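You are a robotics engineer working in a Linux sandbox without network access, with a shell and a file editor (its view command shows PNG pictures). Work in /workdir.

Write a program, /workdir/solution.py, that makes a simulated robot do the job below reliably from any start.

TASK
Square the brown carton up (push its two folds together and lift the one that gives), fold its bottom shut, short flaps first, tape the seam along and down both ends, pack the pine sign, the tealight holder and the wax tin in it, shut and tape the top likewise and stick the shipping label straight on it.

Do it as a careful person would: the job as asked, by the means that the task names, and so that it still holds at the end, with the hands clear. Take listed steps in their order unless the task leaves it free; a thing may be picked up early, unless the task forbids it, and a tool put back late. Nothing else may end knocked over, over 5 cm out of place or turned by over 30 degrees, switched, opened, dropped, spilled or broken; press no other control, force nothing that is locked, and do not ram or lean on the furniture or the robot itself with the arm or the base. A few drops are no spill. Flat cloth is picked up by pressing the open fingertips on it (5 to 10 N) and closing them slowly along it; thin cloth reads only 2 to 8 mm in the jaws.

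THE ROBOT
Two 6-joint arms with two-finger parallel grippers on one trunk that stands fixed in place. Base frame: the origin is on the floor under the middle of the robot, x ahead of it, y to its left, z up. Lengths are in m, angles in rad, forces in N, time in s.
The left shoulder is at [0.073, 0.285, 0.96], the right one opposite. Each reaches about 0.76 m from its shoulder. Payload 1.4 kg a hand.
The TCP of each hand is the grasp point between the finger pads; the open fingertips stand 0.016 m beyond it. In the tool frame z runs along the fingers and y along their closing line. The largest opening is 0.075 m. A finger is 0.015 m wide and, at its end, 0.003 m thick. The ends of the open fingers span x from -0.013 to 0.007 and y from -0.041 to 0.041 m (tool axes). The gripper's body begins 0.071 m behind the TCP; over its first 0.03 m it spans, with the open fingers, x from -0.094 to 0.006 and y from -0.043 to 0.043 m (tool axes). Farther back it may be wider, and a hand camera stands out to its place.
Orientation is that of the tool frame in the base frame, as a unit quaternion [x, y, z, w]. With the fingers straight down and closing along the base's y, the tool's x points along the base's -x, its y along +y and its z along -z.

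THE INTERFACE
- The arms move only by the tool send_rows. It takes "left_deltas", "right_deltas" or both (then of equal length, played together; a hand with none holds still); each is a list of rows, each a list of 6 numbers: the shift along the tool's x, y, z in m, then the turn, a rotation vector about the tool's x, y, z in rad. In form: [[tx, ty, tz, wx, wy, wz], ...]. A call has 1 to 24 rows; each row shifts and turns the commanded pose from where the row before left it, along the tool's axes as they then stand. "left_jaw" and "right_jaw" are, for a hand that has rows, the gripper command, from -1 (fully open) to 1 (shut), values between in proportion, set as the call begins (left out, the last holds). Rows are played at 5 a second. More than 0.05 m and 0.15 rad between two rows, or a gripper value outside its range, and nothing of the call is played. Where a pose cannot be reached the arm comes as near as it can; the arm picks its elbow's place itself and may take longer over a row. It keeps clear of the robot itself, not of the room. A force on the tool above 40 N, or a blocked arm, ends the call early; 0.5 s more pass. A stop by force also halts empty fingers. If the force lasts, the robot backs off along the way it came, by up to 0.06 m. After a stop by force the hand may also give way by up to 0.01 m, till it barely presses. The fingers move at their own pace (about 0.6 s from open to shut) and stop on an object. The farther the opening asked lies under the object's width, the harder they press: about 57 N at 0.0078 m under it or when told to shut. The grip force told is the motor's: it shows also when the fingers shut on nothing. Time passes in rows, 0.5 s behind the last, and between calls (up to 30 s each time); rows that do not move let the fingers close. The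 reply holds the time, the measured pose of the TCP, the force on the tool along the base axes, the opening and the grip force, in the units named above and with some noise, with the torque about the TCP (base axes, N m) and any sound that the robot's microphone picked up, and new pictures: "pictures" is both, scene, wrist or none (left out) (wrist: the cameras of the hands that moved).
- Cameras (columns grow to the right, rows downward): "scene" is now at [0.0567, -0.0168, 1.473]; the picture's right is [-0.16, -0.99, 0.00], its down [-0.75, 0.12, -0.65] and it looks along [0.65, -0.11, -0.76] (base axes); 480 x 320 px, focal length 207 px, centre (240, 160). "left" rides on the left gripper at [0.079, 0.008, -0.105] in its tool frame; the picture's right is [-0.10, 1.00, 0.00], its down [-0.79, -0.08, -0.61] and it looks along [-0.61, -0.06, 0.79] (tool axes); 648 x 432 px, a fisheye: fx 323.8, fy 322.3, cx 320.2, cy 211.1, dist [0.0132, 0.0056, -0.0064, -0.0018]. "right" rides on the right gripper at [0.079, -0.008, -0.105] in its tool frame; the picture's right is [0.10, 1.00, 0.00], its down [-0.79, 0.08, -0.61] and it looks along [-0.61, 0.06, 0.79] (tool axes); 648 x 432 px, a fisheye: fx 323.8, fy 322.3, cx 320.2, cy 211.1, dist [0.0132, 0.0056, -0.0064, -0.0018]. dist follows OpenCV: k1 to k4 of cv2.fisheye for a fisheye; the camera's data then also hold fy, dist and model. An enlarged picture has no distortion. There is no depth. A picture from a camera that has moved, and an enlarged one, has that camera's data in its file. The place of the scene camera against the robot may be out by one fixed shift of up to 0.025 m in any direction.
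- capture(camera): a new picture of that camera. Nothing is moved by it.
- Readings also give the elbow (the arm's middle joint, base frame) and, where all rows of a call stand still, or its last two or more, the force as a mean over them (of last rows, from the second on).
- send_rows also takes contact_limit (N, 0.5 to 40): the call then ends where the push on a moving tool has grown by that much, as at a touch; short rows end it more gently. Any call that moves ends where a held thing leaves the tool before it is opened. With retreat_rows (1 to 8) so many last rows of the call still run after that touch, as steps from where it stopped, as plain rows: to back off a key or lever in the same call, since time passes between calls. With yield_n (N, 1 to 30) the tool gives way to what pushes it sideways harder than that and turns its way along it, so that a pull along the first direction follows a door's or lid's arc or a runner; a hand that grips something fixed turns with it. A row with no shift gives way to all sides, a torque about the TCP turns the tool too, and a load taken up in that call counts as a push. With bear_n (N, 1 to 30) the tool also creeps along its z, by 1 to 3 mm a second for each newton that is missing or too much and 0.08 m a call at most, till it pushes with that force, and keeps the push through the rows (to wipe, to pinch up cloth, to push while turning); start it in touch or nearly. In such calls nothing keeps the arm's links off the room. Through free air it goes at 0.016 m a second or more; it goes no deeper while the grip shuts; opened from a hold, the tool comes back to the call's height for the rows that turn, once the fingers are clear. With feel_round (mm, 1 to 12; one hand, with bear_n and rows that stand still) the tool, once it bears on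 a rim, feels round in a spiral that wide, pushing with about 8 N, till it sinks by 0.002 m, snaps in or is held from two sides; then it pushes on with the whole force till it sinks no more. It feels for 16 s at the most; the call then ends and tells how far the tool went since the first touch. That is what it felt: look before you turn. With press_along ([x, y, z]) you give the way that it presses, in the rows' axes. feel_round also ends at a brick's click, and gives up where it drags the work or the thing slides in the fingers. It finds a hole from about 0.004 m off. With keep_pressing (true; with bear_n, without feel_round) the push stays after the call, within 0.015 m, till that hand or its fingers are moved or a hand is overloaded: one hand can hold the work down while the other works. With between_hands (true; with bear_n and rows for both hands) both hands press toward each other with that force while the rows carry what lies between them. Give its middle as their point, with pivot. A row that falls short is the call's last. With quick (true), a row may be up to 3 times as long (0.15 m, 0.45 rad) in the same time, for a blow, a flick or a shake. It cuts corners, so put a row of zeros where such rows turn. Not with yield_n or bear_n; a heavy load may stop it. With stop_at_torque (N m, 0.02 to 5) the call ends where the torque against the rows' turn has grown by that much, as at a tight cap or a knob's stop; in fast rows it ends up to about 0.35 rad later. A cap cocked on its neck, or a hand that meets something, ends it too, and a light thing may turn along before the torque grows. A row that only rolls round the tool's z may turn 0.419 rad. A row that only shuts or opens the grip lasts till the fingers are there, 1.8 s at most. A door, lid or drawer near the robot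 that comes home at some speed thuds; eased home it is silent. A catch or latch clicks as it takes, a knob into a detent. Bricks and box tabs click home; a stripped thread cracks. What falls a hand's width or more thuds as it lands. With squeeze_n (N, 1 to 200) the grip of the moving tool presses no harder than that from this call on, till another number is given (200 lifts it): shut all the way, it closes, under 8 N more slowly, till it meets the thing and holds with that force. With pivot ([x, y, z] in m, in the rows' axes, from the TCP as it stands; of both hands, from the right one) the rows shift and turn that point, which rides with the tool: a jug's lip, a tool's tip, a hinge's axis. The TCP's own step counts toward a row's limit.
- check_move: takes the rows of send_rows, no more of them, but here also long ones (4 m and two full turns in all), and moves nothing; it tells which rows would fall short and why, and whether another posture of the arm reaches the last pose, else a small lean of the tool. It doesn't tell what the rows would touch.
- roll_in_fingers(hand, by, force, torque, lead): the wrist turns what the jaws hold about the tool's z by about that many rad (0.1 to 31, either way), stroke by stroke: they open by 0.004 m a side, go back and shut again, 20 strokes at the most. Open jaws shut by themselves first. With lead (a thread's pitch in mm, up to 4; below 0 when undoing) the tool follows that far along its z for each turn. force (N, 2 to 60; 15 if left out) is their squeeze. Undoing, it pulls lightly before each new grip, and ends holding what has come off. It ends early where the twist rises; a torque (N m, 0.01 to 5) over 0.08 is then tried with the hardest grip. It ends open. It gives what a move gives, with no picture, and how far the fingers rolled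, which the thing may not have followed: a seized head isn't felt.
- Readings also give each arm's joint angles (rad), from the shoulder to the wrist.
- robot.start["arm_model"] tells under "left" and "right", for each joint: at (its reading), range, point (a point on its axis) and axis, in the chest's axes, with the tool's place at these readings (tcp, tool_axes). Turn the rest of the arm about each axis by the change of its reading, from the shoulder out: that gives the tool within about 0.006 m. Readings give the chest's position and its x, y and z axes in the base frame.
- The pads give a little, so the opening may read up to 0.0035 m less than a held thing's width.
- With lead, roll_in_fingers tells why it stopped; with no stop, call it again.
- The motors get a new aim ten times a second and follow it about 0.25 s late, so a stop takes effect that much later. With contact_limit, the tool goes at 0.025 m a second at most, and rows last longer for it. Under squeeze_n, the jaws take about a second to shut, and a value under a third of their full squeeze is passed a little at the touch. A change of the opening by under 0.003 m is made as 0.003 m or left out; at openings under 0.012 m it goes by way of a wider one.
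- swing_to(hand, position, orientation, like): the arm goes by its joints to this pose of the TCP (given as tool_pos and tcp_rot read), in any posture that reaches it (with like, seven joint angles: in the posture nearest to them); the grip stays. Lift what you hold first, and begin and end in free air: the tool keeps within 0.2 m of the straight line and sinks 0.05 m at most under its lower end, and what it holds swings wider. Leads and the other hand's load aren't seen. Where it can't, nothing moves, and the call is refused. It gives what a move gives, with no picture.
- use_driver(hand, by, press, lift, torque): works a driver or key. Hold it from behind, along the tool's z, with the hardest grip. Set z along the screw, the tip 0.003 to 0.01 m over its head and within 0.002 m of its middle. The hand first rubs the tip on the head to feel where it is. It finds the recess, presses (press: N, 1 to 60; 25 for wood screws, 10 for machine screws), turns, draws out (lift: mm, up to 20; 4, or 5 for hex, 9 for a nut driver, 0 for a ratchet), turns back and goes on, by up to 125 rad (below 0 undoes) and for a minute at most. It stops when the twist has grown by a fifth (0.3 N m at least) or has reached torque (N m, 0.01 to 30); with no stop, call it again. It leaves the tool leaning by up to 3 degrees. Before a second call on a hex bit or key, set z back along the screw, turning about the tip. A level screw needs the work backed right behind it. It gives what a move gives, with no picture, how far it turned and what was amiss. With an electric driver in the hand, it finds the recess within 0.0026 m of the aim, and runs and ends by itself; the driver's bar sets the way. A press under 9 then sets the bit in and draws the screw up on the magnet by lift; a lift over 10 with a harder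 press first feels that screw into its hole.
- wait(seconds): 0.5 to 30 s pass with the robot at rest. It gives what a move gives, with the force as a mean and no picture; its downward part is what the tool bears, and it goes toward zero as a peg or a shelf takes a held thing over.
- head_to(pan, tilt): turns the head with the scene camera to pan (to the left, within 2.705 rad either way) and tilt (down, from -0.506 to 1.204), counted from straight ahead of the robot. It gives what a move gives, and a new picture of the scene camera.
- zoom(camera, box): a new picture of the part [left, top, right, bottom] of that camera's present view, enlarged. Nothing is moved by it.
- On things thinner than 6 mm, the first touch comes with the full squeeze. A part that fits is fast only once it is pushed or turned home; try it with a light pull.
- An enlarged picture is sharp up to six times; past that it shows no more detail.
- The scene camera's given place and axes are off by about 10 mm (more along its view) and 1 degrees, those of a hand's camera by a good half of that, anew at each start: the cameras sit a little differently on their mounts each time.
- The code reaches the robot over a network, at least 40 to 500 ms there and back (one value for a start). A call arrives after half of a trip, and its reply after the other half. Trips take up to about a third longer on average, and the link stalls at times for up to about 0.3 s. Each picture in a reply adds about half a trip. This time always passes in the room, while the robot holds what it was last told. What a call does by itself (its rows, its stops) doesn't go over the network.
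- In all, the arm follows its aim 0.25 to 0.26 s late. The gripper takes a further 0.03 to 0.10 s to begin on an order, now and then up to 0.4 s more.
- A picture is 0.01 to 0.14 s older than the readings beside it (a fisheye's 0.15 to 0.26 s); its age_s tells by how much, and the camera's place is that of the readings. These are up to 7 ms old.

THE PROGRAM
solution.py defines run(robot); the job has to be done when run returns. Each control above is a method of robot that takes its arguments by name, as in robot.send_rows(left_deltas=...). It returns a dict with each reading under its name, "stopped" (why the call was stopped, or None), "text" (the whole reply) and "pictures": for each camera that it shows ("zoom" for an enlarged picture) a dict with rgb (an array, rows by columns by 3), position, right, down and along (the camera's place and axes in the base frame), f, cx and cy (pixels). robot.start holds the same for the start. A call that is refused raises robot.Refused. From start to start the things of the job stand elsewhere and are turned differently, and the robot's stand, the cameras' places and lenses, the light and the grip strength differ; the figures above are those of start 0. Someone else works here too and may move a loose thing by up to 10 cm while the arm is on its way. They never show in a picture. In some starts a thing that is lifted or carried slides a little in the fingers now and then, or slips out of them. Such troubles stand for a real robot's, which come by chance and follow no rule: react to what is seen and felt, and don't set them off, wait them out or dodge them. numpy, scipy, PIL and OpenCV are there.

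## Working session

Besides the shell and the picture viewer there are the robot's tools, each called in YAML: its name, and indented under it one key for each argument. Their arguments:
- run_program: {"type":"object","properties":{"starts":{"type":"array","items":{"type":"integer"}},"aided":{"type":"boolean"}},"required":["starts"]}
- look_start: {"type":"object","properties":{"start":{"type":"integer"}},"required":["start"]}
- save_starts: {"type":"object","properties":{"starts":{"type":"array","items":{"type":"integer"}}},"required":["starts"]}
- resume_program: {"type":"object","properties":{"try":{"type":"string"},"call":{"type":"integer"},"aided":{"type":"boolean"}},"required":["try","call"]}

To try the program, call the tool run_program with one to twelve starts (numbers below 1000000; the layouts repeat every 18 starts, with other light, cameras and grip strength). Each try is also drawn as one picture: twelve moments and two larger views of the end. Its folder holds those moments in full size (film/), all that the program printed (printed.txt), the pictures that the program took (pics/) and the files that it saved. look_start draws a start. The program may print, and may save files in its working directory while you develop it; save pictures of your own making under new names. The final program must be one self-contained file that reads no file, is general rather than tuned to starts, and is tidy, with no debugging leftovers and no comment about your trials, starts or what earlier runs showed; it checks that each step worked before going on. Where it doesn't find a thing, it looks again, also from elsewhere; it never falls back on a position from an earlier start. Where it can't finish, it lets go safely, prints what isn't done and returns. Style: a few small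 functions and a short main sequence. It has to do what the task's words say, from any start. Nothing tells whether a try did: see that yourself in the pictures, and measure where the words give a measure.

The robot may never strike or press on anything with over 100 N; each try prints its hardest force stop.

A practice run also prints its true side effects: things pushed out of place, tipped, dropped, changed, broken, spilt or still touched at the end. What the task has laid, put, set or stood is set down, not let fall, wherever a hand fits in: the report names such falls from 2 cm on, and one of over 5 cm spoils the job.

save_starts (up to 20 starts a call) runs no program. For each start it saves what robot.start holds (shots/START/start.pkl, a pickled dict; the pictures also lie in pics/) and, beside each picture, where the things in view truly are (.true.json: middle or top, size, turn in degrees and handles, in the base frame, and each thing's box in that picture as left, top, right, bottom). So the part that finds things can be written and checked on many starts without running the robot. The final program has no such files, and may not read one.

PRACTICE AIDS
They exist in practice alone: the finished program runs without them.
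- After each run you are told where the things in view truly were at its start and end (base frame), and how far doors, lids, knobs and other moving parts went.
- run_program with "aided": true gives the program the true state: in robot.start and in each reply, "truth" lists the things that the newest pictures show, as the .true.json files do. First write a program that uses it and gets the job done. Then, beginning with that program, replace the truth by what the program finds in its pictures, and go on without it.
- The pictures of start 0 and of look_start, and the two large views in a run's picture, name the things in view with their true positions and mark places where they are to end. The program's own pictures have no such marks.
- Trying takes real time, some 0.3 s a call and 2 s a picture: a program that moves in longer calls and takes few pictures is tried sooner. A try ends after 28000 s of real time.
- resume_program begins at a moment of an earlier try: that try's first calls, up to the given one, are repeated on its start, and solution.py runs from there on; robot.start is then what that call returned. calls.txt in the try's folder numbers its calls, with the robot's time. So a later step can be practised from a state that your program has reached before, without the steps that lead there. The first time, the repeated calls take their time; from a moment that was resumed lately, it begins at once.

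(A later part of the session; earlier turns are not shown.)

```bash
cd /workdir; cat src/d_head.py; cat dev/aid.py; cat dev/m1.py dev/m3.py
```

```text
class Eyes:
    """The head camera, and what is known of the things on the table."""

    def __init__(self, robot, arms):
        self.robot, self.arms, self.things, self.pan, self.retries = robot, arms, arms.things, 0, 0
        self.mount, self.whole, self.site, self.fed_label, self.label_side = np.zeros(6), None, None, None, None
        self.box, self.or_else, self.lying_gun, self.gun_places = Carton(on_table([0.4, 0]), 0, LYING, FLAT), [], None, {}

    def hidden(self, with_load=True):
        return np.vstack([self.arms.body(hand)[:None if with_load else BODY_BALLS] for hand in SIDE])

    def overview(self):
        self.whole = View(self.robot.head_to(pan=self.pan, tilt=1.0)['pictures']['scene'], self.mount, None, self.hidden())
        return self.whole

    def look(self, point, size, with_load=True):
        """An enlarged picture that reaches size up and down from a point."""
        half = min(160, size * self.whole.focal / ((point - self.whole.eye) @ self.whole.axes[:, 2])) * np.array([1.5, 1])
        middle = np.clip(self.whole.project(point), half, [480, 320] - half)
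        picture = self.robot.zoom(camera='scene', box=[int(v) for v in (*(middle - half), *(middle + half))])['pictures']['zoom']
        if burnt(picture):
            picture = unburnt(picture, self.robot.capture(camera='scene')['pictures']['scene'])
        hidden = self.hidden(with_load)
        return View(picture, self.mount, self.whole, hidden[norm(hidden[:, :3] - self.whole.eye) < norm(point - self.whole.eye) + size / 2])

    def board(self, name, size, colour, near, swing, laden=None):
        middle = self.whole.peak(colour, BOARD, 0.22, near, (0.28, 0.32))
        view, shape = self.look(middle, 0.24), slab(size, TABLE)
        x = fit(view, laden or shape, colour, [*middle[:2], 0], 0.08, swing)
        if view.quality(shape(x), colour)[1] > 0.08:
            self.things[name] = standing(x, size, TABLE)
        expect(name in self.things, f'the {name} is not found')
        return view, shape, x

    def take_stock(self):
        """Find everything anew; gives the sights that the camera can be checked by."""
        self.overview()
        sights = [self.board('black board', BLACK_BOARD, 'black', (0.5, 0.38), 30, board_and_feeder),
                  self.board('red board', RED_BOARD, 'maroon', (0.45, -0.4), 90),
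                  self.find_carton(self.whole.peak('card', TABLE + 0.03, 0.25, (0.42, 0), (0.25, 0.4)))]
        middle, self.things['feeder'] = self.box.middle, feeder(self.things['black board'], 0.03)
        self.things['leaflet'] = leaflet(fit(self.whole, leaflet_shape, 'grey', [middle[0] + 0.2, middle[1], 0], 0.13, 5))
        self.gun()
        return sights

    def survey(self):
        """Find the things, and how the camera sits: by the things' sizes and by the robot's own plate."""
        self.mount, self.pan = np.zeros(6), (0, 0.1, -0.1)[self.retries % 3]
        self.mount[0] -= plate_offset(self.overview())
        self.mount = calibrate(self.take_stock() + [(self.whole, plate_shape, ZERO)], self.mount)
        self.take_stock()

    def gauge_arms(self):
        """The arms are not quite where they read. Find their faults from how their cameras and the head see the leaflet."""
        arms, sheet = self.arms, self.things['leaflet']
        head = self.look(sheet.middle - 0.1 * sheet.axes[:, 0], 0.2)
        sheet = leaflet(head.refine(leaflet_shape, [*(sheet.middle - sheet.axes @ [0.1, 0, 0.154])[:2], yaw_of(sheet.axes[:, 0])], [0.01, 0.01, 3]))
        head_marks, shots = marks(head.picture['rgb'], head.project, sheet), []
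        for hand in SIDE:
            for pose in gauging_poses(arms, hand):
                with contextlib.suppress(Trouble):
                    arms.travel(**{hand: pose})
                    arms.reply = self.robot.wait(seconds=0.5)
                    picture = self.robot.capture(camera=hand)['pictures'][hand]
                    shots.append(hand_shot(hand, arms.angles(hand), picture, head, head_marks, sheet))
            arms.park(hand)
            expect(sum(shot.hand == hand for shot in shots) >= 7, f'the {hand} hand does not see the leaflet')
        faults, miss = arm_faults(shots, head.eye, sheet)  # DEV print('gauge', len(shots), round(miss, 2), np.degrees(faults[:, :6]).round(1).tolist(), (1000 * faults[:, 6:]).round().tolist())
        expect(miss < 2.5, 'the arms are not gauged')
        self.mount[1] -= faults[:, 7].mean()
        faults[:, 7] -= faults[:, 7].mean()
        for hand, fault in zip(SIDE, faults):
            q = solve(hand, arms.aim(hand).tcp, arms.aim(hand).axes)[0]
            FAULTS[hand] = fault
            arms.arm[hand].aim = Pose(*chain(hand, q)[:2], ZERO, ZERO)

    def foresee(self, **changes):
        self.box = self.box._replace(**changes)
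        self.things['carton'] = self.box.block()

    def shows_carton(self, view, box, plainly):
        shown, edges, colour = view.quality(solid(box.faces()), 'card')
        return shown > 0.25 and colour > 0.25 and edges > (0.16 if plainly else max(0.085, 0.04 / colour))

    def carton_place(self):
        """The carton, when only its place can have changed."""
        return self.carton(stiff=True)

    def carton(self, stiff=False, **changes):
        """The carton, looked for where it should be after the given changes, and then around there."""
        self.foresee(**changes)
        view = self.look(self.box.block().middle, 0.19)
        box = fit_carton(view, self.box, stiff=stiff)
        if np.abs(np.subtract(box.flaps, self.box.flaps)).max() > 25:
            box = fit_carton(view, box._replace(skew=self.box.skew))
        if self.shows_carton(view, box, True):
            self.foresee(**box._asdict())
            self.or_else = []
        else:
            self.find_carton(self.box.middle, box)
        return self.box

    def find_carton(self, middle, *likely):
        """Look for the carton in a wide picture, in each of the ways that it may lie."""
        view, found = self.look(middle, 0.27), list(likely)
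        for box in (self.box, *self.or_else):
            for skew in {LYING: (FLAT, 32, 54, 83), BOTTOM_UP: (90, 45)[:1 + (max(box.flaps) < 30)]}.get(box.turns, [90]):
                guess = box._replace(foot=on_table(middle), skew=skew)
                found.append(fit_carton(view, guess._replace(foot=2 * guess.foot - on_table(guess.middle)), 0.11, 40))
            found.append(fit_carton(view, box))
        box = max(found, key=lambda box: view.merit(solid(box.faces()), 'card') * (1.15 if any(box is other for other in likely) else 1))
        expect(self.shows_carton(view, box, False), 'the carton is not found')
        self.box = box
        self.foresee()
        return view, lambda x: solid(box._replace(foot=on_table(x), yaw=x[2], skew=FLAT).faces()), carton_numbers(box)[:3]

    def good(self, name):
        """One of the goods: looked for where it was, then with the hand out of the way all over the right half of the table."""
        def on_board(point):
            return board.gap(on_table(point) + 0.005 * UP) < 0

        def sought(middle, reach, confined):
            view = self.look(middle, max(reach, 0.11) + 0.05)
            view.ground = view.outline(board.corners([0.02, 0.02, 0.035])) if confined else 1 - view.outline(self.box.corners())
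            x = fit(view, good_shape(name, BOARD), colour, [*middle[:2], yaw_of(was.axes[:, 0])], reach, swing)
            foot = BOARD if on_board(x) else TABLE
            x = fit(view, good_shape(name, foot), colour, x, 0.016, min(swing, 5))
            shown, edges, coloured = view.quality(good_shape(name, foot)(x), colour)  # DEV overlay(view, '%s q%.2f %.2f %.2f' % (name, shown, edges, coloured), good_shape(name, foot)(x))
            if shown > 0.3 and edges > (0.17 if confined or reach < 0.02 else 0.24) and coloured > 0.33:
                self.things[name] = standing(x, GOODS[name], foot)
                return True
            return was is not board and norm(x[:2] - was.middle[:2]) < 0.008 and edges > 0.06 and coloured > 0.33

        board = self.things['red board']
        was, (colour, swing) = self.things.get(name, board), COLOUR_AND_SWING[name]
        if sought(was.middle, 0.11 if on_board(was.middle) else 0.012, on_board(was.middle)):
            return self.things[name]
        for aside in (0.5, 0.12):
            self.arms.park('right', aside=aside)
            if any(sought(board.middle + y * LEFT, 0.2, confined) for y, confined in ((0, True), (0, False), (0.25, False))):
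                return self.things[name]
        raise Trouble(f'the {name} is not found')

    def label(self):
        """The label on its feeder; its x points away from the robot."""
        was, shape = self.things.get('label', self.things['feeder']), slab(LABEL, LABEL_HEIGHT)
        view = self.look(was.middle, 0.15)
        x = fit(view, shape, 'white', [*view.peak('white', LABEL_HEIGHT, 0.07, was.middle, (0.11, 0.11))[:2], yaw_of(was.axes[:, 0])], 0.024, 15)
        shown, edges, coloured = view.quality(shape(x), 'white')  # DEV overlay(view, 'label q%.2f %.2f %.2f' % (shown, edges, coloured), shape(x)); print('label', x)
        expect(shown > 0.3 and edges > 0.15 and coloured > 0.5, 'the label is not found')
        self.things['label'] = standing(x, LABEL, LABEL_HEIGHT)
        self.fed_label = self.fed_label or self.things['label']
        return self.things['label']

    def label_waits(self):
        with contextlib.suppress(Trouble):
            return self.label()

    def held_label(self, tcp, axes):
        """The middle of the hanging label's free end, and the way that it points."""
        view, edge = self.look(tcp + 0.05 * axes[:, 2], 0.11, with_load=False), tcp - 0.004 * axes[:, 2]
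        x = np.array([*edge[:2], yaw_of(axes[:, 2]), edge[2], 0, -np.degrees(np.arcsin(axes[2, 2])), 20])
        x = view.search(hanging_label, x, view.paint('white'), 0.02, 10, 0.004)[0]
        x = view.refine(hanging_label, x, [0.01, 0.01, 4, 0.003, 3, 5, 10], (8, 6, 3, 2))
        shown, edges, coloured = view.quality(hanging_label(x), 'white')  # DEV overlay(view, 'held q%.2f %.2f %.2f' % (shown, edges, coloured), hanging_label(x)); print('held label', x, self.th().get('shipping label'))
        expect(edges > 0.15 and coloured > 0.4, 'the label is not seen in the hand')
        start, run = hanging_label(x)[1][-1]
        return start + run / 2, x[2]

    def stuck_label(self, place):
        """By how much the label that lies near a place on the carton is askew."""
        view, shape = self.look(place, 0.12), slab(LABEL, place[2] - 0.002)
        x = fit(view, shape, 'white', [*place[:2], self.box.yaw + 90], 0.04, 20)  # DEV overlay(view, 'stuck q%.2f %.2f %.2f' % view.quality(shape(x), 'white'), shape(x)); print('stuck', np.round(1000 * (x[:2] - place[:2])), round(x[2] - 90 - self.box.yaw, 1), self.th().get('shipping label'))
        expect(view.quality(shape(x), 'white')[2] > 0.5, 'the label is not on the carton')
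        return x[2] - 90 - self.box.yaw

    def foresee_gun(self, gun):
        self.lying_gun, self.things['gun'] = gun, gun.block()

    def gun(self):
        """The lying gun, looked for where it should be and by its red hub."""
        def shape(x):
            return gun_shape(lying_gun(x))

        board = self.things['black board'].middle
        view = self.look(board, 0.22)
        found = [fit(view, shape, 'red', [*view.peak('red', BOARD + 0.055, 0.075, board, (0.28, 0.28))[:2], 0], 0.009, 180)]
        if self.lying_gun:
            known = np.array([*self.lying_gun.hub[:2], yaw_of(self.lying_gun.axes[:, 0])])
            found += [known, fit(view, shape, 'red', known, 0.012, 5)]
        x = max(found, key=lambda x: view.merit(shape(x), 'red'))
        expect(view.quality(shape(x), 'red')[1] > 0.14, 'the tape gun is not found')
        self.foresee_gun(lying_gun(x))
        return self.lying_gun

    def held_gun(self, guess):
        view = self.look(guess.roller + guess.axes @ [-0.1, 0.03, 0], 0.14, with_load=False)
        gun = fit_held_gun(view, guess, self.arms.where('left', ZERO))
        expect(self.arms.gap('left') > 0.012 and view.quality(gun_shape(gun), 'red')[2] > 0.25, 'the tape gun is not seen in the hand')
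        return gun


# ======== development only: truth-backed eyes, logging ========
import pickle, os
np.set_printoptions(precision=3, suppress=True, linewidth=160)
def carton_fit(th):
    def model(x):
        K=Rot.from_rotvec(x[3:6]).as_matrix(); H,L,W=K.T; a=x[6]; d=-np.cos(a)*L+np.sin(a)*W; n=np.sin(a)*L+np.cos(a)*W; o=x[:3]
        side={'front':(o-0.075*d-0.00175*W,L,0.051),'back':(o+0.075*d+0.00175*W,-L,0.051),'left':(o+0.105*L+0.00175*n,d,0.047),'right':(o-0.105*L-0.00175*n,-d,0.047)}
        r=[]
        for k,(p,ax,h) in side.items():
            t=th.get('brown carton %s wall'%k)
            if t: r+=[*(p-t['centre']),*(0.1*(H+t['axis'])),0.1*(a-np.radians(180-t['now'] if k=='back' else t['now']))]
            for e,sg in (('bottom',1),('top',-1)):
                t=th.get('brown carton %s %s flap'%(k,e))
                if t: r+=[*(p-sg*h*H-t['pivot']),*(0.1*(sg*ax-t['axis']))]
        return r+[1e-5*(a-np.pi/2)]*7
    top=None
    for b in (0,1.57,-1.57,3.0):
        s=least_squares(model,[0.4,0,0.82,0,b,0,1.4])
        if top is None or s.cost<top.cost: top=s
        if top.cost<2e-5: break
    x=top.x
    return x[:3],Rot.from_rotvec(x[3:6]).as_matrix(),np.degrees(x[6])
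def true_carton(th,old):
    o,K,a=carton_fit(th); yaw=yaw_of(K[:,1])-90; H=yawed(yaw).T@K[:,0]
    pitch=np.degrees(np.arctan2(-H[2],H[0])); turns=int(round(pitch/90))%4
    foot=on_table(o+(0.075*cos(a)*K[:,1] if turns==0 else 0))
    names={1:('front bottom','back bottom','left bottom','right bottom'),3:('back top','front top','left top','right top')}.get(turns)
    flaps=tuple(th.get('brown carton %s flap'%n,{'now':old.flaps[i]})['now'] for i,n in enumerate(names)) if names else (0,0,0,0)
    box=Carton(foot,yaw,turns,a,flaps)
    return box,(wrap(pitch,90),np.degrees(np.arcsin(K[2,1])),o[2]-box.middle[2])
def true_gun(t,G0):
    c=np.array(t['centre']); d=np.array(t['handles'][0])-c
    def f(w):
        G=Rot.from_rotvec(w).as_matrix()@G0; n=G[:,0]
        return [*((G@[-0.0935,-0.017,0]-d)/0.0005),(np.degrees(np.arccos(np.clip(G[2,2],-1,1)))-t['tilt'])/0.3,*(0.02*w),wrap(yaw_of(n)-t['yaw'])/0.5]
    G=yawed(t['yaw']) if t['tilt']<3 else Rot.from_rotvec(least_squares(f,np.zeros(3)).x).as_matrix()@G0
    return Gun(c+G@[0.1415,-0.0505,0],G)
def true_block(t):
    lo,hi=t['foot_top_z']; return Block(np.array([*t['centre'][:2],(lo+hi)/2]),yawed(t['yaw']),np.array([*t['size'][:2],hi-lo])/2)
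LAST={}
def overlay(v,name,*shapes):
    im=(v.picture['rgb']*(0.65+0.35*v.open)[...,None]).astype(np.uint8)
    for s in shapes:
        for u in v.project(Sketch(s,v.eye,0.005).points): cv2.circle(im,tuple(int(k) for k in np.round(u)),0,(0,255,255),-1)
    cv2.putText(im,'%d %s'%(CALLS[0],name),(4,14),0,0.5,(255,255,0),1); cv2.imwrite('o_%04d.jpg'%CALLS[0],im[...,::-1])
def show_box(b): return '%d (%.3f %.3f) y%.0f a%.0f%s'%(b.turns,*b.foot[:2],b.yaw,b.skew,np.round(b.flaps).astype(int) if b.turns%2 else '')
class DevEyes(Eyes):
    said=None
    def look(s,*a,**k):
        s.view=v=Eyes.look(s,*a,**k); import sys; pic=dict(v.picture); pic['rgb']=cv2.imencode('.png',pic['rgb'])[1]
        with open('data.pkl','ab') as f:
            pickle.dump(dict(tag=sys._getframe(1).f_code.co_name,call=CALLS[0],pic=pic,truth=LAST.get('truth'),mount=s.mount.copy(),box=s.box and tuple(s.box),hidden=s.hidden(k.get('with_load',True)),
                whole=None if s.whole.picture is getattr(s,'kept',None) else s.whole.picture,pose={h:s.arms.reading(h) for h in SIDE},things={k:tuple(t) for k,t in s.things.items()}),f)
        s.kept=s.whole.picture; return v
    def th(s): return {t['name']:t for t in LAST.get('truth') or []}
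    def shows_carton(s,view,box,plainly):
        ok=Eyes.shows_carton(s,view,box,plainly); q=view.quality(solid(box.faces()),'card'); overlay(view,show_box(box)+' q%.2f %.2f %.2f'%q,solid(box.faces())); text='BOX '+show_box(box); th=s.th()
        if sum('wall' in n or 'flap' in n for n in th)>=4:
            t,off=true_carton(th,box); e=1000*(box.foot-t.foot)[:2]
            if t.turns!=box.turns or np.abs(e).max()>6 or abs(t.yaw-box.yaw)>2.5 or abs(t.skew-box.skew)>2.5 or np.abs(np.subtract(t.flaps,box.flaps)).max()>6: text+=' TRUE '+show_box(t)
            if max(abs(off[0]),abs(off[1]))>2.5: text+=' OFF %.0f %.0f'%off[:2]
        else: text+=' ?'
        if not ok or q[1]<0.13: text+=' Q %.2f %.2f %.2f'%q
        if not ok or s.said is None or s.said.turns!=box.turns or norm(s.said.foot-box.foot)>0.004 or np.abs(carton_numbers(s.said)-carton_numbers(box)).max()>2.5 or 'TRUE' in text: log(s.arms,text)
        s.said=box; return ok
    def gun(s):
        try: g=Eyes.gun(s)
        except Trouble: overlay(s.view,'no gun'); raise
        overlay(s.view,'gun q%.2f %.2f %.2f'%s.view.quality(gun_shape(g),'red'),gun_shape(g)); t=s.th().get('red tape gun')
        if t and norm(g.roller-true_gun(t,g.axes).roller)>0.007: log(s.arms,'gun err %s tilt %s'%(np.round(1000*(g.roller-true_gun(t,g.axes).roller)),t['tilt']))
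        return g
    def held_gun(s,guess):
        try: g=Eyes.held_gun(s,guess)
        except Trouble: overlay(s.view,'no held gun',gun_shape(guess)); raise
        overlay(s.view,'held q%.2f %.2f %.2f'%s.view.quality(gun_shape(g),'red'),gun_shape(g)); t=s.th().get('red tape gun')
        log(s.arms,'held gun off %s %s true %s'%(np.round(1000*(g.roller-guess.roller)),np.degrees(Rot.from_matrix(g.axes@guess.axes.T).as_rotvec()).round(),np.round(1000*(true_gun(t,g.axes).roller-guess.roller)) if t else '?'))
        return g
import builtins
LOUD=[False]
def print(*a):
    with open('log.txt','a') as f: builtins.print(*a,file=f)
    if LOUD[0]: builtins.print(*a)
def say(*a):
    print(*a)
    if not LOUD[0]: builtins.print(*a)
def troubled(arms,eyes,title,trouble):
    import traceback; tb=traceback.extract_tb(trouble.__traceback__)
    say('#%d T %s: %s'%(CALLS[0],'>'.join(f.name for f in tb[1:] if f.name not in ('g','expect','move','traced_move','call')),str(trouble)[:110])); save()
    if eyes.whole is not None: overlay(eyes.look(eyes.box.middle+0.04*UP,0.27),'trouble')
def steps(arms,eyes,last=99):
    while STEP[0]<min(last+1,len(STEPS)):
        log(arms,'STEP %d %s'%(STEP[0],STEPS[STEP[0]][0])); save()
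        if not attempt(arms,eyes,*STEPS[STEP[0]]): say('FAILED step',STEP[0],'#%d'%CALLS[0]); return
        STEP[0]+=1
    save(); say('DONE to step',STEP[0]-1,'#%d'%CALLS[0])
def log(arms,text): print('%4.0f #%d %s'%(arms.reply['time'],CALLS[0],text))
CALLS=[0]
class Counted:
    def __init__(s,r): s._r=r; s.start=r.start; s.Refused=r.Refused
    def __getattr__(s,n):
        def call(**k):
            CALLS[0]+=1; r=getattr(s._r,n)(**k); LAST['truth']=r.get('truth')
            extra=[l for l in r.get('text','').split('\n') if l and not l.startswith(('time','left','right','chest','head','stops so far','stopped in','picture','zoom','truth'))]
            extra+=[l.replace('out of reach, approached as far as the arm can:','') for l in r.get('text','').split('\n') if 'out of reach' in l]
            if extra and n=='send_rows': print('     #%d'%CALLS[0],' | '.join(extra)[:150])
            return r
        return call
def traced(name):
    f=globals()[name]
    def g(arms,*a,**k):
        log(arms,'> '+name); save(); return f(arms,*a,**k)
    g.__name__=name; globals()[name]=g
for n in 'lay_out push_folds press_over shift stand_up lay_down ease_short_flaps fold_short_flaps shut_long_flaps crease_long_flap tow pick_gun tack run_strip pick_good draw_near stow_good peel_label lay_label rub_label let_go'.split(): traced(n)
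CROP=np.s_[80:293,160:480]; ONLY=None; TRACE=set(); SHOW='wrist'; FORCES=False; SPLIT=0; LOCAL=False
def fmt(v): return '('+' '.join('%d'%round(k) for k in v)+')'
_move=Arms.move
def move(s,*a,**k):
    import sys; fr=sys._getframe(1); name=fr.f_code.co_name
    n=min([len(k[h]) if isinstance(k[h],list) else 1 for h in SIDE if h in k])
    if name in TRACE and SPLIT and n>SPLIT:
        for i in range(0,n,SPLIT): traced_move(s,name,*a,**{**k,'rest':k.get('rest',0) if i+SPLIT>=n else 0,**{h:k[h][i:i+SPLIT] for h in SIDE if h in k}})
    else: traced_move(s,name,*a,**k)
def traced_move(s,name,*a,**k):
    _move(s,*a,**k)
    if name in TRACE:
        hands=[h for h in SIDE if h in k]; text=' '.join('%s%s%s'%(h[0].upper(),fmt(1000*s.lag(h)),'F'+fmt(s.reply[h+'_force']) if FORCES else '') for h in hands); th={}
        for h in ([h for h in hands if ONLY in (None,h)] if SHOW=='wrist' else [SHOW] if SHOW in ('zoom','left','right') else []):
            if h=='zoom': v=EYE[0].look(np.mean([s.aim(h).point for h in hands],0),0.16); im=v.picture['rgb'].copy()
            else: r=s.robot.capture(camera=h); im=cv2.resize(r['pictures'][h]['rgb'][CROP],(480,320),interpolation=cv2.INTER_CUBIC); im=(255*(im/255)**0.7).astype(np.uint8)
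            th.update({t['name']:t for t in LAST['truth'] or []})
            cv2.putText(im,'%d %s %s'%(CALLS[0],name,h),(4,14),0,0.5,(255,255,0),1); cv2.imwrite('o_%04d.jpg'%CALLS[0],im[...,::-1])
        if sum('wall' in n or 'flap' in n for n in th)>=2:
            t,off=true_carton(th,EYE[0].box); text+=' T '+show_box(t)+(' OFF %.0f %.0f %.3f'%off if max(abs(off[0]),abs(off[1]),500*abs(off[2]))>2.5 else '')
            if LOCAL:
                o,K,_=carton_fit(th); text+=' in '+' '.join(fmt(1000*K.T@(s.where(h)-o))+fmt(100*K.T@s.reading(h)[1][:,2]) for h in hands)
            elif t.turns==0: text+=''.join(' %s%.0f'%(''.join(w[0] for w in n.split()[2:4]),v['now']) for n,v in th.items() if 'flap' in n and abs(v['now'])>1)
        if 'red tape gun' in th and len(s.arm['left'].held):
            b=EYE[0].box; g0=MORE.get('hold',WORK_HOLD).gun(*s.reading('left')); g=true_gun(th['red tape gun'],g0.axes)
            text+=' G%s rot%s apart %.0f'%(fmt(1000*(g.roller-b.top)@b.axes),fmt(np.degrees(Rot.from_matrix(g.axes@g0.axes.T).as_rotvec())@b.axes),1000*apart(s.body('left'),s.body('right')))
        log(s,' .%s %s'%(name[:5],text))
Arms.move=move; EYE=[]
_play=Arms.play
def play(s,aims,jaws):
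    import sys; n=_play(s,aims,jaws)
    for h in aims[0]:
        p,R=s.arm[h].command; tcp,A,_=chain(h,s.angles(h),AS_TOLD)
        if norm(p-tcp)>0.032 or norm(s.reply[h+'_force'])>15+norm(s.aim(h).force):
            with open('defl.txt','a') as f: builtins.print(CALLS[0],sys._getframe(4).f_code.co_name,h,'%.0f %.2f %.1f %.1f'%(1000*norm(p-tcp),Rot.from_matrix(R.T@A).magnitude(),norm(s.aim(h).force),norm(s.reply[h+'_force'])),(solve(h,p,R,AS_TOLD)[0]-s.angles(h)).round(2),file=f)
    return n
Arms.play=play
_route=Arms.route
def route(s,hand,goal,other,ignore):
    q=_route(s,hand,goal,other,ignore); b=s.arm[hand].balls(q); g=np.minimum(s.clearance(b,ignore),apart(b,other))
    if g.min()<min(0.012,g[0]-0.004,g[-1]-0.004): print('     #%d ROUTE'%CALLS[0],hand,np.round(1000*g[::2]).astype(int))
    return q
Arms.route=route
_row=Arm.row
def row(s,aim):
    q,m=joints(s.name,[aim])
    if m[0]<-0.03 and CALLS[0]!=getattr(s,'warned',None): s.warned=CALLS[0]; print('     #%d REACH'%CALLS[0],s.name,aim.point,q[0].round(1),m.round(2))
    return _row(s,aim)
Arm.row=row

STEP=[0]
def save(name=None):
    e=EYE[0]; a=e.arms
    if e.whole is None: return
    st=dict(e={k:(tuple(v) if isinstance(v,tuple) else v) for k,v in e.__dict__.items() if k in('mount','box','site','table_edge','lying_gun','label_side','pan')},whole=e.whole.picture,
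        things={k:tuple(t) for k,t in a.things.items()},arm={h:{k:(tuple(v) if k in ('aim','origin') and v is not None else v) for k,v in a.arm[h].__dict__.items()} for h in SIDE},calls=CALLS[0],time=a.reply['time'],at=np.r_[a.reading('left')[0],a.reading('right')[0]],
        more={k:tuple(v) for k,v in e.gun_places.items()},step=STEP[0],faults=dict(FAULTS),q=np.r_[a.angles('left'),a.angles('right')])
    pickle.dump(st,open('s_%d.pkl'%CALLS[0],'wb'))
    if name: log(a,'saved '+name)
MORE={}
def restore(run):
    import glob; p=np.r_[EYE[0].arms.angles('left'),EYE[0].arms.angles('right')]
    st=min((pickle.load(open(f,'rb')) for f in glob.glob('/workdir/runs/%s/s_*.pkl'%(run if '_' in run else run+'_*'))),key=lambda st:0.01*abs(st.get('time',0)-EYE[0].arms.reply['time'])+0.3*norm(st['q']-p)); FAULTS.update(st['faults']); e=EYE[0]; a=e.arms; e.__dict__.update(st['e']); e.box=Carton(*e.box); e.lying_gun=Gun(*e.lying_gun); e.whole=View(st['whole'],e.mount)
    a.things.update({k:Block(*t) for k,t in st['things'].items()}); CALLS[0]=st['calls']; e.gun_places={k:Gun(*v) for k,v in st['more'].items()}; STEP[0]=st.get('step',0)
    if abs(st['time']-a.reply['time'])>0.6: print('RESTORE MISMATCH',st['time'],a.reply['time'])
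    for h in SIDE: a.arm[h].__dict__.update(st['arm'][h]); a.arm[h].aim=Pose(*a.arm[h].aim); a.arm[h].origin=a.arm[h].origin and Pose(*a.arm[h].origin)
def run(robot):
    import traceback
    robot=Counted(robot); arms=Arms(robot)
    EYE.append(EYES(robot,arms))
    try: main(arms,EYE[0])
    except Trouble as e: say('#%d TROUBLE %s'%(CALLS[0],e))
    except Exception: say(traceback.format_exc()[-700:])
    robot.head_to(pan=2.5,tilt=-0.4)
EYES=DevEyes

def peek(arms,hand,eye,target,name='peek'):
    """wrist camera at eye looking at target"""
    c=np.array([0.079,0,-0.105]); v=unit(np.array([-0.61,0,0.79])); C=frame(v,np.array([0.79,0,0.61])); best_=None
    for spin in range(0,360,20):
        R=frame(target-eye,UP+0.01*AHEAD)@yawed(spin)@C.T; p=Pose(eye,R,ZERO,c); r=arms.room(opening=0,**{hand:[p]})
        if best_ is None or r>best_[0]: best_=r,p
    if best_[0]<0: print('peek no room',best_[0]); return
    arms.travel(opening=0,**{hand:best_[1]}); im=arms.robot.capture(camera=hand)['pictures'][hand]['rgb']; im=cv2.resize(im[56:376,84:564],(480,320)); im=(255*(im/255)**0.7).astype(np.uint8)
    cv2.putText(im,'%d %s %s'%(CALLS[0],name,hand),(4,14),0,0.5,(255,255,0),1); cv2.imwrite('o_%04d.jpg'%CALLS[0],im[...,::-1])
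def ends(arms,eyes):
    b=eyes.box
    for h in SIDE: peek(arms,h,b.top+SIDE[h]*0.27*b.along+0.12*UP-0.05*b.across,b.top+SIDE[h]*0.105*b.along-0.03*UP)
    arms.park()
TRACE=set(); SHOW='zoom'; TRIES=3
def main(arms,eyes):
    steps(arms,eyes)
LOUD=[1]; TRACE={'push'}; SHOW='none'; FORCES=True; TRIES=1
_pl=Arms.play
def play2(s,aims,jaws):
    if len(aims[0])==2 and s.aim('right').point[2]<0.76:
        try: return _pl(s,aims[:1],jaws)
        finally:
            q=s.angles('right'); print(' R',fmt(1000*s.aim('right').point),fmt(1000*s.lag('right')),fmt(s.reply['right_force']),s.reply['right_ft_torque'],(solve('right',*s.arm['right'].command,AS_TOLD)[0]-q).round(3),s.reply['right_finger_gap'])
    return _pl(s,aims,jaws)
Arms.play=play2
def main(arms,eyes):
    restore('213_start1000')
    try: push_folds(arms,eyes,38)
    finally:
        im=eyes.look(arms.where('right')+0.04*UP,0.16).picture['rgb']; cv2.imwrite('o_0900.jpg',im[...,::-1])
        r=arms.robot.capture(camera='right'); cv2.imwrite('o_0902.jpg',cv2.resize(r['pictures']['right']['rgb'][...,::-1],(480,320)))
```

```bash
cd /workdir; grep -n -B12 -A25 "#544" runs/217_start312/log.txt | cut -c1-200 | head -90; grep -n -E "^ *(54[0-9]|55[0-9]|56[0-5])\b" runs/217_start312/calls.txt | cut -c1-220
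```

```text
152- 958 #484 STEP 12 folding the short top flaps
153- 958 #485 BOX 3 (0.400 -0.082) y-0 a90[  3  -4 -27 -22] ?
154- 985 #498 BOX 3 (0.400 -0.082) y-1 a90[ 3 -4 94 99]
155- 985 #498 STEP 13 shutting and taping the top
156- 985 #499 > shut_long_flaps
157- 985 #500 > tow
158-1010 #511 BOX 3 (0.405 0.024) y-28 a90[ 3 -3 93 99]
159-1015 #516 BOX 3 (0.404 0.027) y-28 a90[ 3 -3 94 96]
160-1015 #516 > crease_long_flap
161-1035 #526 BOX 3 (0.402 0.025) y-33 a90[48  8 94 97]
162-1035 #526 > crease_long_flap
163-1049 #534 BOX 3 (0.401 0.025) y-33 a90[48 47 95 96]
164:1067 #544 BOX 3 (0.401 0.025) y-33 a90[89 92 90 90] TRUE 3 (0.400 0.023) y-33 a90[91 90 95 98]
165:1067 #544 > pick_gun
166-1074 #548 pick held up 2
167-1079 #552 BOX 3 (0.401 0.025) y-33 a90[89 92 90 90] TRUE 3 (0.400 0.023) y-33 a90[91 90 95 98]
168-Trouble shutting and taping the top: the arm was stopped: stopped in row 1 (left hand): the held thing left the tool; the commanded pose is now the measured one
169-#553 T seal>travel>play>play: the arm was stopped: stopped in row 1 (left hand): the held thing left the tool; the commanded pose is now the
170-1081 #554 > let_go
171-     #555 REACH left [0.446 0.535 0.94 ] [ 0.8  0.9  0.7  1.6 -0.3 -1.1] [-0.09]
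172-1092 #563 BOX 3 (0.402 0.025) y-33 a90[55 53 91 91] ?
173-1092 #565 BOX 3 (0.401 0.025) y-33 a90[57 53 93 93] ?
174-1092 #565 > shut_long_flaps
175-1092 #566 BOX 3 (0.401 0.025) y-33 a90[57 53 95 95] ?
176-1112 #577 BOX 3 (0.402 0.024) y-33 a90[83 86 90 90] TRUE 3 (0.401 0.023) y-33 a90[85 84 92 98]
177-1112 #577 > pick_gun
178-1120 #581 pick held up 4
179-1124 #585 BOX 3 (0.402 0.024) y-33 a90[83 86 90 90] TRUE 3 (0.401 0.023) y-33 a90[85 84 92 98]
180-1131 #588 held gun off [-1. -5. -0.] [-2. -1.  2.] true [-1. -0. -1.]
181-1131 #588 > tack
182-     #590 heard: rip
183-     #591 heard: rip
184-     #592 heard: rip
185-     #593 heard: snap
186-1145 #595 BOX 3 (0.402 0.025) y-33 a90[88 93 90 90] TRUE 3 (0.401 0.023) y-33 a90[90 90 92 98]
187-1145 #596 BOX 3 (0.402 0.025) y-33 a90[90 90 90 90] TRUE 3 (0.401 0.023) y-33 a90[90 90 92 98]
188-1159 #601 held gun off [-5.  2.  1.] [ 1.  1. -1.] true [-4.  3.  1.]
189-1159 #601 > run_strip
190-     #604 heard: rip
540:540 1062.1 s send_rows
541:541 1064.0 s send_rows
542:542 1065.3 s send_rows
543:543 1066.7 s send_rows
544:544 1066.8 s zoom
545:545 1067.4 s zoom
546:546 1071.8 s send_rows
547:547 1072.0 s zoom
548:548 1074.3 s send_rows
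549:549 1076.1 s send_rows
550:550 1077.6 s send_rows
551:551 1078.9 s send_rows
552:552 1079.1 s zoom
553:553 1080.6 s send_rows
554:554 1080.8 s zoom
555:555 1083.4 s send_rows
556:556 1085.1 s send_rows
557:557 1086.8 s send_rows
558:558 1087.8 s swing_to
559:559 1091.9 s send_rows
560:560 1093.1 s head_to
561:561 1093.5 s zoom
562:562 1093.9 s zoom
563:563 1094.4 s zoom
564:564 1095.4 s zoom
565:565 1095.8 s zoom
```

```bash
cd /workdir; cat src/g_flaps.py src/h_tape.py
```

```text
# ---------------------------------------------------------------- the flaps


def taping_yaw(site):
    """The carton is taped turned to the right so that the arms pass each other: the more so, the farther right it stands."""
    return np.interp(site[1], [-0.04, -0.02, 0.02], [-34, -30.5, -27.5])


def on_flap(box, flap, angle, reach, out=0.0):
    """A point on a flap's outer face with the flap folded in by angle, the way to its free edge, and its normal."""
    side = 1 if flap in (NEAR, RIGHT_END) else -1
    if flap in (NEAR, FAR):
        inward, hinge = side * box.across, LONG_HINGE * UP - side * HALF_WIDTH * box.across
    else:
        inward, hinge = side * yawed(box.skew - 90) @ box.along, SHORT_HINGE * UP - side * HALF_LENGTH * box.along
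    edgeward, normal = cos(angle) * UP + sin(angle) * inward, sin(angle) * UP - cos(angle) * inward
    return box.middle + hinge - CARD / 2 * inward + reach * edgeward + (0.002 + out) * normal, edgeward, normal


def ease_short_flaps(arms, eyes, foot, bends):
    """Pinch both short flaps, bring the carton to a place by them, lean it over if it is askew, and bend their
    stiff creases outward: pushed in unbent, they would fold the carton flat again."""
    def pinch(hand, box, angle, height=0.0):
        point, edgeward, normal = on_flap(box, LEFT_END if hand == 'left' else RIGHT_END, angle, 0.047, -0.002)
        across = SIDE[hand] * np.cross(normal, edgeward)
        edgeward = cos(max(angle, 0)) * edgeward + sin(max(angle, 0)) * normal
        return Pose(point + height * edgeward, frame(sin(ahead) * across - cos(ahead) * edgeward, -across))

    def hands(box, angle=None, height=0.0):
        return {hand: pinch(hand, box, box.flaps[flap] if angle is None else angle, height) for hand, flap in (('left', LEFT_END), ('right', RIGHT_END))}

    ahead = np.interp(max(eyes.carton().foot[0], foot[0]), [0.33, 0.45], [18, 35])
    box = approach(arms, eyes.carton_place, lambda box: hands(box, None, 0.055), opening=0.05)
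    arms.reach(**hands(box))
    arms.grip(left=0, right=0)
    expect(all(0.0005 < arms.gap(hand) < 0.008 for hand in SIDE), 'a short flap is not between the fingers')
    way = [box._replace(foot=box.foot + k * (foot - box.foot), yaw=(1 - k) * box.yaw, skew=box.skew + k * (90 - box.skew)) for k in (0.33, 0.67, 1)]
    arms.move(step=0.012, **in_step(*map(hands, way)))
    if box.skew < 86:
        for leans, rest in (((14, 28, 42, 55), 6), ((42, 28, 14, 0), 0)):
            arms.move(step=0.008, rest=rest, **in_step(*(hands(way[-1]._replace(yaw=-lean / 2, skew=90 + lean)) for lean in leans)))
    arms.move(step=0.006, rest=2, **in_step(*(hands(way[-1], angle, -0.004) for angle in np.linspace(0, bends[0], 5))))
    arms.move(step=0.008, rest=1, **in_step(*(hands(way[-1], angle) for angle in np.linspace(*bends, 5))))
    arms.grip(left=0.03, right=0.03)
    arms.move(step=0.015, **hands(way[-1], bends[1], 0.06))
    eyes.foresee(foot=foot, yaw=0, skew=90, flaps=(*box.flaps[:2], min(bends[1], 0), min(bends[1], 0)))


def ease_bottom(arms, eyes):
    ease_short_flaps(arms, eyes, eyes.site, (-45, -6))


def fold_short_flaps(arms, eyes):
    """Bend both short flaps right down into the carton, so that they stay down when let go.
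    The first push is brisk and made with spread fingers, so that the carton does not slip out sideways."""
    def finger(hand, box, angle, force=0.0, out=0.0):
        point, _, normal = on_flap(box, LEFT_END if hand == 'left' else RIGHT_END, angle, np.interp(angle, [0, 60, 150], [0.062, 0.055, 0.045]), out)
        tilt = np.interp(angle, [0, 60, 90, 135, 150, 180], [29, 41, 50, 58, 64, 89])
        return touching(point, normal, leaning(hand, box._replace(yaw=box.yaw + box.skew - 90), tilt, 90), force)

    def hands(box, *how):
        return {hand: finger(hand, box, *how) for hand in SIDE}

    for enough in (88, 86, 76, 70):
        box = eyes.carton()
        start = min(box.flaps[LEFT_END], box.flaps[RIGHT_END])
        if start > enough:
            return
        if abs(box.skew - 90) > 6 and max(box.flaps) < 30:
            arms.withdraw(*SIDE, by=0.06)
            arms.park()
            ease_bottom(arms, eyes)
            continue
        start = min(start, 45)
        box = approach(arms, eyes.carton_place, lambda box: hands(box, start, 0, 0.025), opening=0.06)
        arms.reach(**hands(box, start, 0, 0.004))
        eyes.or_else = [box]
        box = box._replace(yaw=box.yaw + (box.skew - 90) / 2, skew=90)
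        arms.move(step=0.045, **in_step(hands(box, (start + 62) / 2, 2.4), hands(box, 62, 4.5)))
        arms.move(step=0.01, opening=0, **in_step(*(hands(box, a, 3) for a in range(75, 151, 15))))
        for hand in SIDE:
            arms.move(step=0.01, rest=2, **{hand: [finger(hand, box, a, 4) for a in (165, 178)]})
            arms.move(step=0.012, **{hand: [finger(hand, box, a, 3) for a in (165, 150)]})
        arms.move(step=0.015, **in_step(*(hands(box, a) for a in (135, 120, 105, 90, 75)), hands(box, 45, 0, 0.035)))
        eyes.foresee(yaw=box.yaw, skew=90, flaps=(0, 0, 97, 97))
    raise Trouble('the short flaps do not stay down')


def on_seam(hand, box, along, across, force=0.0, height=0.0, toward=90):
    point = box.top + along * box.along + across * box.across + height * UP
    return Pose(point, leaning(hand, box, 45, toward), -force * UP, np.array([0.003, 0, 0.016]))


def tow(arms, eyes, foot, yaw):
    """Pinch the standing carton's far flap and slide the carton by it to a place."""
    def pinch(box, force=ZERO, lift=0.0):
        point = on_flap(box, FAR, angle, 0.058 + lift, -0.002)[0] - 0.045 * box.along
        return Pose(point, turn(box.along, -angle) @ leaning('right', box, tilt, 90), force, ZERO)

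    arms.park()
    angle, tilt = eyes.carton().flaps[FAR], np.interp(max(eyes.box.foot[0], foot[0]), [0.37, 0.45], [42, 28])
    held = box = approach(arms, eyes.carton_place, lambda box: dict(right=pinch(box, lift=0.045)), opening=0.05)
    arms.reach(right=pinch(box))
    arms.grip(right=0)
    expect(0.0005 < arms.gap('right') < 0.008, 'the far flap is not between the fingers')
    for _ in range(3):
        held = held._replace(foot=held.foot + foot - box.foot, yaw=held.yaw + yaw - box.yaw)
        arms.move(step=0.012, rest=1, right=pinch(held, -2 * UP))
        box = eyes.carton(stiff=True, foot=foot, yaw=yaw)
        if norm(box.foot - foot) < 0.01 and abs(box.yaw - yaw) < 3:
            break
    arms.move(rest=3, opening=0.03, right=pinch(held))
    arms.move(step=0.015, right=pinch(held, lift=0.055))


def creasing(box, flap, done=0.0, share=0.0, out=0.0, height=0.0):
    """One hand on a long flap that is folded by the fraction done. The other props the light carton against it:
    the right one by the springy far flap, the left one at the near wall."""
    def finger(hand, point, toward, force):
        return Pose(point + height * UP, leaning(hand, box, 42, toward), force, np.array([0, 0, 0.016]))

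    def bending(hand, flap, bend):
        angle = box.flaps[flap] + bend
        point, _, normal = on_flap(box, flap, angle, np.interp(angle, [0, 45], [0.06, 0.054]), out + 0.004 * cos(angle) ** 2)
        return finger(hand, point, 45 + angle / 4 if hand == 'left' else 88, -share * min(bend / 5, 7) * normal)

    bend = done * (90 - box.flaps[flap])
    if flap == NEAR:
        return dict(left=bending('left', NEAR, bend), right=bending('right', FAR, np.interp(done, [0, 0.4, 0.57, 1], [0, 33, 30, 8])))
    right = bending('right', FAR, bend)
    return dict(left=finger('left', on_flap(box, NEAR, 0, -0.014, out + 0.002)[0], 65, right.force * [-1, -1, 0]), right=right)


def crease_long_flap(arms, eyes, flap):
    """Fold a long flap right down; it springs back half way."""
    box = approach(arms, eyes.carton_place, lambda box: creasing(box, flap, 0, 0, 0.025, 0.04), opening=0)
    arms.move(step=0.015, **creasing(box, flap, 0, 0, 0.025))
    arms.reach(**creasing(box, flap, 0, 0, 0.004))
    eyes.or_else = [box]
    arms.move(step=0.02, rest=3, **in_step(*(creasing(box, flap, done, 1) for done in (0.13, 0.26, 0.4, 0.57, 0.72, 0.86, 1))))
    box = box._replace(flaps=(50, 50 if flap == FAR else box.flaps[FAR], *box.flaps[2:]))
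    arms.move(step=0.012, **in_step(creasing(box, flap, 0, 0, 0.002), creasing(box, flap, 0, 0, 0.025, 0.03)))
    eyes.foresee(flaps=box.flaps)


def shut_long_flaps(arms, eyes):
    """Crease the long flaps, and hold them shut with the right hand, one finger on each, near the carton's end."""
    def fingers(box, *how):
        return on_seam('right', box, -0.072, 0, *how)

    yaw = taping_yaw(eyes.site)
    for _ in range(9):
        box = eyes.carton()
        bring, slack = (tow, 1) if box.flaps[FAR] < 30 else (shift, 1.4)
        if norm(box.foot - eyes.site) > 0.025 * slack or not -7 * slack < box.yaw - yaw < 5:
            bring(arms, eyes, eyes.site, yaw + 2 * (box.turns == BOTTOM_UP))
        elif min(box.flaps[:2]) < 41:
            crease_long_flap(arms, eyes, NEAR if box.flaps[NEAR] < 41 else FAR)
        else:
            arms.park('left')
            box = approach(arms, eyes.carton_place, lambda box: dict(right=fingers(box, 0, 0.075)), opening=0.072)
            arms.reach(right=fingers(box, 0, 0.05))
            arms.move(step=0.008, right=[fingers(box, 2, 0.03), fingers(box, 8, 0.016)])
            arms.move(step=0.008, rest=1, opening=0.044, right=fingers(box, 13))
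            arms.trim('right', box.across, box.along)
            arms.move(rest=2, right=fingers(box, 13.5))
            return expect(min(eyes.carton(flaps=SHUT).flaps[:2]) > 75, 'the long flaps are not shut')
    raise Trouble('the long flaps are not creased')


# ---------------------------------------------------------------- the tape gun

CARRY_HOLDS = [handle_hold(1, *how) for how in ((75, 0.215, 0), (85, 0.219, 0.003), (95, 0.228, 0.008), (105, 0.24, 0.011))]
WORK_HOLD = handle_hold(-1, 75, 0.195, 0)
GUN_JAWS = 0.052


def hold_room(arms, hold, *guns):
    return arms.room(['gun', 'black board'], GUN_JAWS, left=[hold.pose(gun).back(by) for gun in guns for by in (0, 0.08)])


def carry_hold(arms, *guns):
    return max(CARRY_HOLDS, key=lambda hold: min(0.02, hold_room(arms, hold, *guns)))


def pick_gun(arms, eyes, hold):
    """Lift the gun; gives the hold as it has come out."""
    arms.arm['left'].take()
    gun = approach(arms, eyes.gun, lambda gun: dict(left=hold.pose(gun).back(0.07)), opening=GUN_JAWS)
    arms.move(step=0.012, rest=1, left=hold.pose(gun))
    expect(arms.held_up('left') < 0.016, 'the fingers do not get down round the handle')
    hold = hold._replace(at=hold.at - max(0, arms.held_up('left') - 0.002) * hold.axes[:, 2])  # DEV log(arms, 'pick held up %.0f' % (1000 * arms.held_up('left')))
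    arms.move(rest=4, opening=0, left=hold.pose(gun))
    expect(0.012 < arms.gap('left') < 0.035, 'the handle is not between the fingers')
    arms.arm['left'].take(*hold.load(), hold.pose(gun))
    arms.things.pop('gun')
    arms.move(step=0.012, left=hold.pose(gun).moved(0.03 * UP))
    return hold


def put_gun(arms, eyes, hold, gun):
    arms.set_down('left', hold.pose(gun), GUN_JAWS, 0.08)
    eyes.foresee_gun(gun)


def move_gun(arms, eyes, to):
    """Lay the gun at one of its places on its board."""
    place = eyes.gun_places[to]
    for _ in range(3):
        gun = eyes.gun()
        if norm(gun.block().middle - place.block().middle) < 0.025 and gun.axes[:, 0] @ place.axes[:, 0] > cos(12):
            return
        put_gun(arms, eyes, pick_gun(arms, eyes, carry_hold(arms, gun, place)), place)
        arms.park('left')
    raise Trouble('the tape gun is not in its place')


def gun_stand(arms, home):
    """Where the gun waits between jobs: across the free end of its board, so that both holds reach it."""
    board, carry = arms.things['black board'], carry_hold(arms, home)

    def lying(yaw, ahead, aside):
        return lying_gun([*(board.middle + board.axes @ [ahead, aside, 0])[:2], yaw])

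    def merit(yaw, ahead, aside):
        gun = lying(yaw, ahead, aside)
        beside_feeder = (arms.things['feeder'].gap(gun.roller + GUN_BALLS[:, :3] @ gun.axes.T) - GUN_BALLS[:, 3]).min()
        room = min(0.028, hold_room(arms, carry, gun) + 0.008, hold_room(arms, WORK_HOLD, gun), beside_feeder + 0.005)
        return room + 0.02 * aside - 0.00005 * abs(yaw + 80)

    return lying(*best(merit, (-95, -90, -85, -80, -75, -70, -60), np.arange(-0.085, -0.04, 0.01), (0.09, 0.065, 0.04, 0.025, 0.01, -0.01)))


def roller_at(box, hold, along, height, lean, push=0.0, press=0.0):
    """The gun upright in the seam's plane, its handle leaning toward the left end."""
    nose, way = -cos(lean) * UP - sin(lean) * box.along, cos(lean) * box.along - sin(lean) * UP
    gun = Gun(box.top + along * box.along + height * UP, np.column_stack([nose, -way, np.cross(way, nose)]))
    return hold.pose(gun, push * box.along - press * UP)


def sight_gun(arms, eyes, hold):
    """Measure how the gun really sits in the hand."""
    tcp, axes = arms.reading('left')
    gun = eyes.held_gun(hold.gun(tcp, axes))
    hold = Hold(axes.T @ (gun.roller - tcp), axes.T @ gun.axes)
    arms.arm['left'].take(*hold.load(), arms.arm['left'].origin)
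    return hold


def roll(arms, box, hold, *places, step=0.006, rest=1, trim=()):
    """Lead the roller through places and keep it over the seam. Gives the words for what was heard."""
    arms.heard.clear()
    arms.move(step=step, rest=rest, left=[roller_at(box, hold, *place) for place in places])
    arms.trim('left', box.across, *trim)
    return arms.heard.copy()


def tack(arms, box, hold):
    """A short strip across the middle of the seam keeps the flaps shut while the right hand makes way.
    Tells whether the tape was heard to take hold and to unroll."""
    go, low = functools.partial(roll, arms, box, hold), ROLLER - 0.004
    go((0.005, 0.028, 33), step=0.012, rest=2, trim=(UP, box.along))
    press = next((press for press in (7, 10, 13) if 'rip' in go((0.005, low, 33), (0.005, low, 33, 0, press), step=0.005)), 0)
    heard = go((0.04, low, 29, 0, press), step=0.01, trim=[box.along]) | go((0.08, low, 25, 0, press), step=0.01)
    go((0.08, ROLLER, 25), (0.08, 0.08, 25), (0.095, 0.12, 25), step=0.012, rest=0)
    return press and 'rip' in heard


def steady(box, across, force=0.0, height=0.0):
    """The right fingertips on the shut flaps: beside the seam with the hand leaning out of the gun's way, or on the seam."""
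    along, bearing, pitch = (np.interp(across, [0, 0.055], ends) for ends in ([-0.06, -0.04], [50, 40], [46, 35]))
    axes = frame(box.axes @ [-cos(pitch) * sin(bearing), cos(pitch) * cos(bearing), -sin(pitch)], UP)
    return Pose(box.top + along * box.along + across * box.across + height * UP, axes, -force * UP, np.array([-0.011, 0, 0.015]))


def run_strip(arms, eyes, hold):
    """One strip up the right end, along the seam and down the left end, cut off on the blade.
    Tells whether the tape was heard to unroll on both ends."""
    box, end, tail = eyes.box, HALF_LENGTH + CARD + ROLLER, 0.055

    def go(*places, **how):
        return roll(arms, box, hold, *places, **how)

    go((-end - 0.025, 0.04, 25), (-end - 0.025, -tail + 0.003, 12), step=0.025, trim=(UP, box.along))
    touch = go((-end - 0.012, -tail + 0.003, 8), (-end - 0.002, -tail + 0.004, 6), trim=[UP])
    expect(any('rip' in touch | go((-end, -tail + 0.005, 6, push), rest=2) for push in (6, 7.5, 9)), 'the tape does not take hold')
    rising = go((-end, -0.022, 6, 5))
    early = go((-end, -0.002, 7, 5), trim=[UP])
    early |= go((-end, 0.004, 8, 3), (-end + 0.002, ROLLER, 10, 1), trim=[UP])
    up_the_end = 'rip' in rising | early
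    early |= go((-end + 0.012, ROLLER + 0.003, 14), (-end + 0.024, ROLLER + 0.002, 18), trim=[box.along])
    arms.arm['left'].bias = arms.arm['left'].bias * [1, 1, 0]
    for along, lean in ((-0.085, 20), (-0.03, 31), (0.03, 42), (0.085, 50)):
        early |= go((along, ROLLER, lean, 0, 7), step=0.01, trim=[box.along])
    arms.move(step=0.012, right=[steady(box, 0.055), steady(box, 0.055, 0, 0.035), steady(box, 0, 0, 0.035)])
    box = eyes.carton()
    arms.reach(right=steady(box, 0, 0, 0.015))
    arms.move(step=0.008, right=[steady(box, 0), steady(box, 0, 14)])
    early |= go((end - 0.02, ROLLER, 54, 0, 5), (end - 0.012, ROLLER, 58), trim=[box.along])
    early |= go((end - 0.002, ROLLER / 2, 61), (end, -0.008, 63), (end, -0.02, 63), trim=[UP])
    late = go((end, -0.022, 63, -5), (end, -0.037, 63, -6), trim=[UP])
    early |= late
    late |= go((end, -tail, 63, -6), trim=[UP])
    down_the_end = 'rip' in late and arms.lag('left')[2] > -0.02
    go((end, -tail, 28, -4), step=0.008)
    go((0.16, -0.03, 25), (0.17, 0.06, 20), step=0.012)
    return up_the_end and down_the_end and 'snap' not in early


def seal(arms, eyes):
    """Fold the long flaps shut and tape them."""
    if eyes.carton().taped:
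        slide(arms, eyes, eyes.site, taping_yaw(eyes.site) - 2)
        arms.park()
    else:
        shut_long_flaps(arms, eyes)
    hold = pick_gun(arms, eyes, WORK_HOLD)
    arms.move(left=arms.aim('left').moved(0.08 * UP))
    box = eyes.carton()
    arms.travel(left=roller_at(box, hold, 0.03, 0.05, 25))
    hold = sight_gun(arms, eyes, hold)
    if not box.taped:
        expect(tack(arms, box, hold), 'the tape does not take hold')
        arms.withdraw('right')
        expect(eyes.carton().flaps[NEAR] > 78, 'the tack does not hold')
        eyes.or_else = []
        box = eyes.carton(skew=90, flaps=SHUT, taped=True)
    expect(abs(box.yaw - taping_yaw(eyes.site)) < 14, 'the carton has turned')
    arms.travel(right=steady(box, 0.055, 0, 0.03), opening=0)
    arms.move(step=0.008, rest=1, right=[steady(box, 0.055), steady(box, 0.055, 14)])
    arms.move(rest=2, left=roller_at(box, hold, -0.06, 0.05, 15))
    hold = sight_gun(arms, eyes, hold)
    whole = run_strip(arms, eyes, hold)  # DEV print('STRIP', whole)
    arms.withdraw('right')
    put_gun(arms, eyes, hold, eyes.gun_places['stand'])
    arms.park()  # DEV eyes.carton(); ends(arms, eyes)
    expect(whole, 'the strip is not whole')
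```

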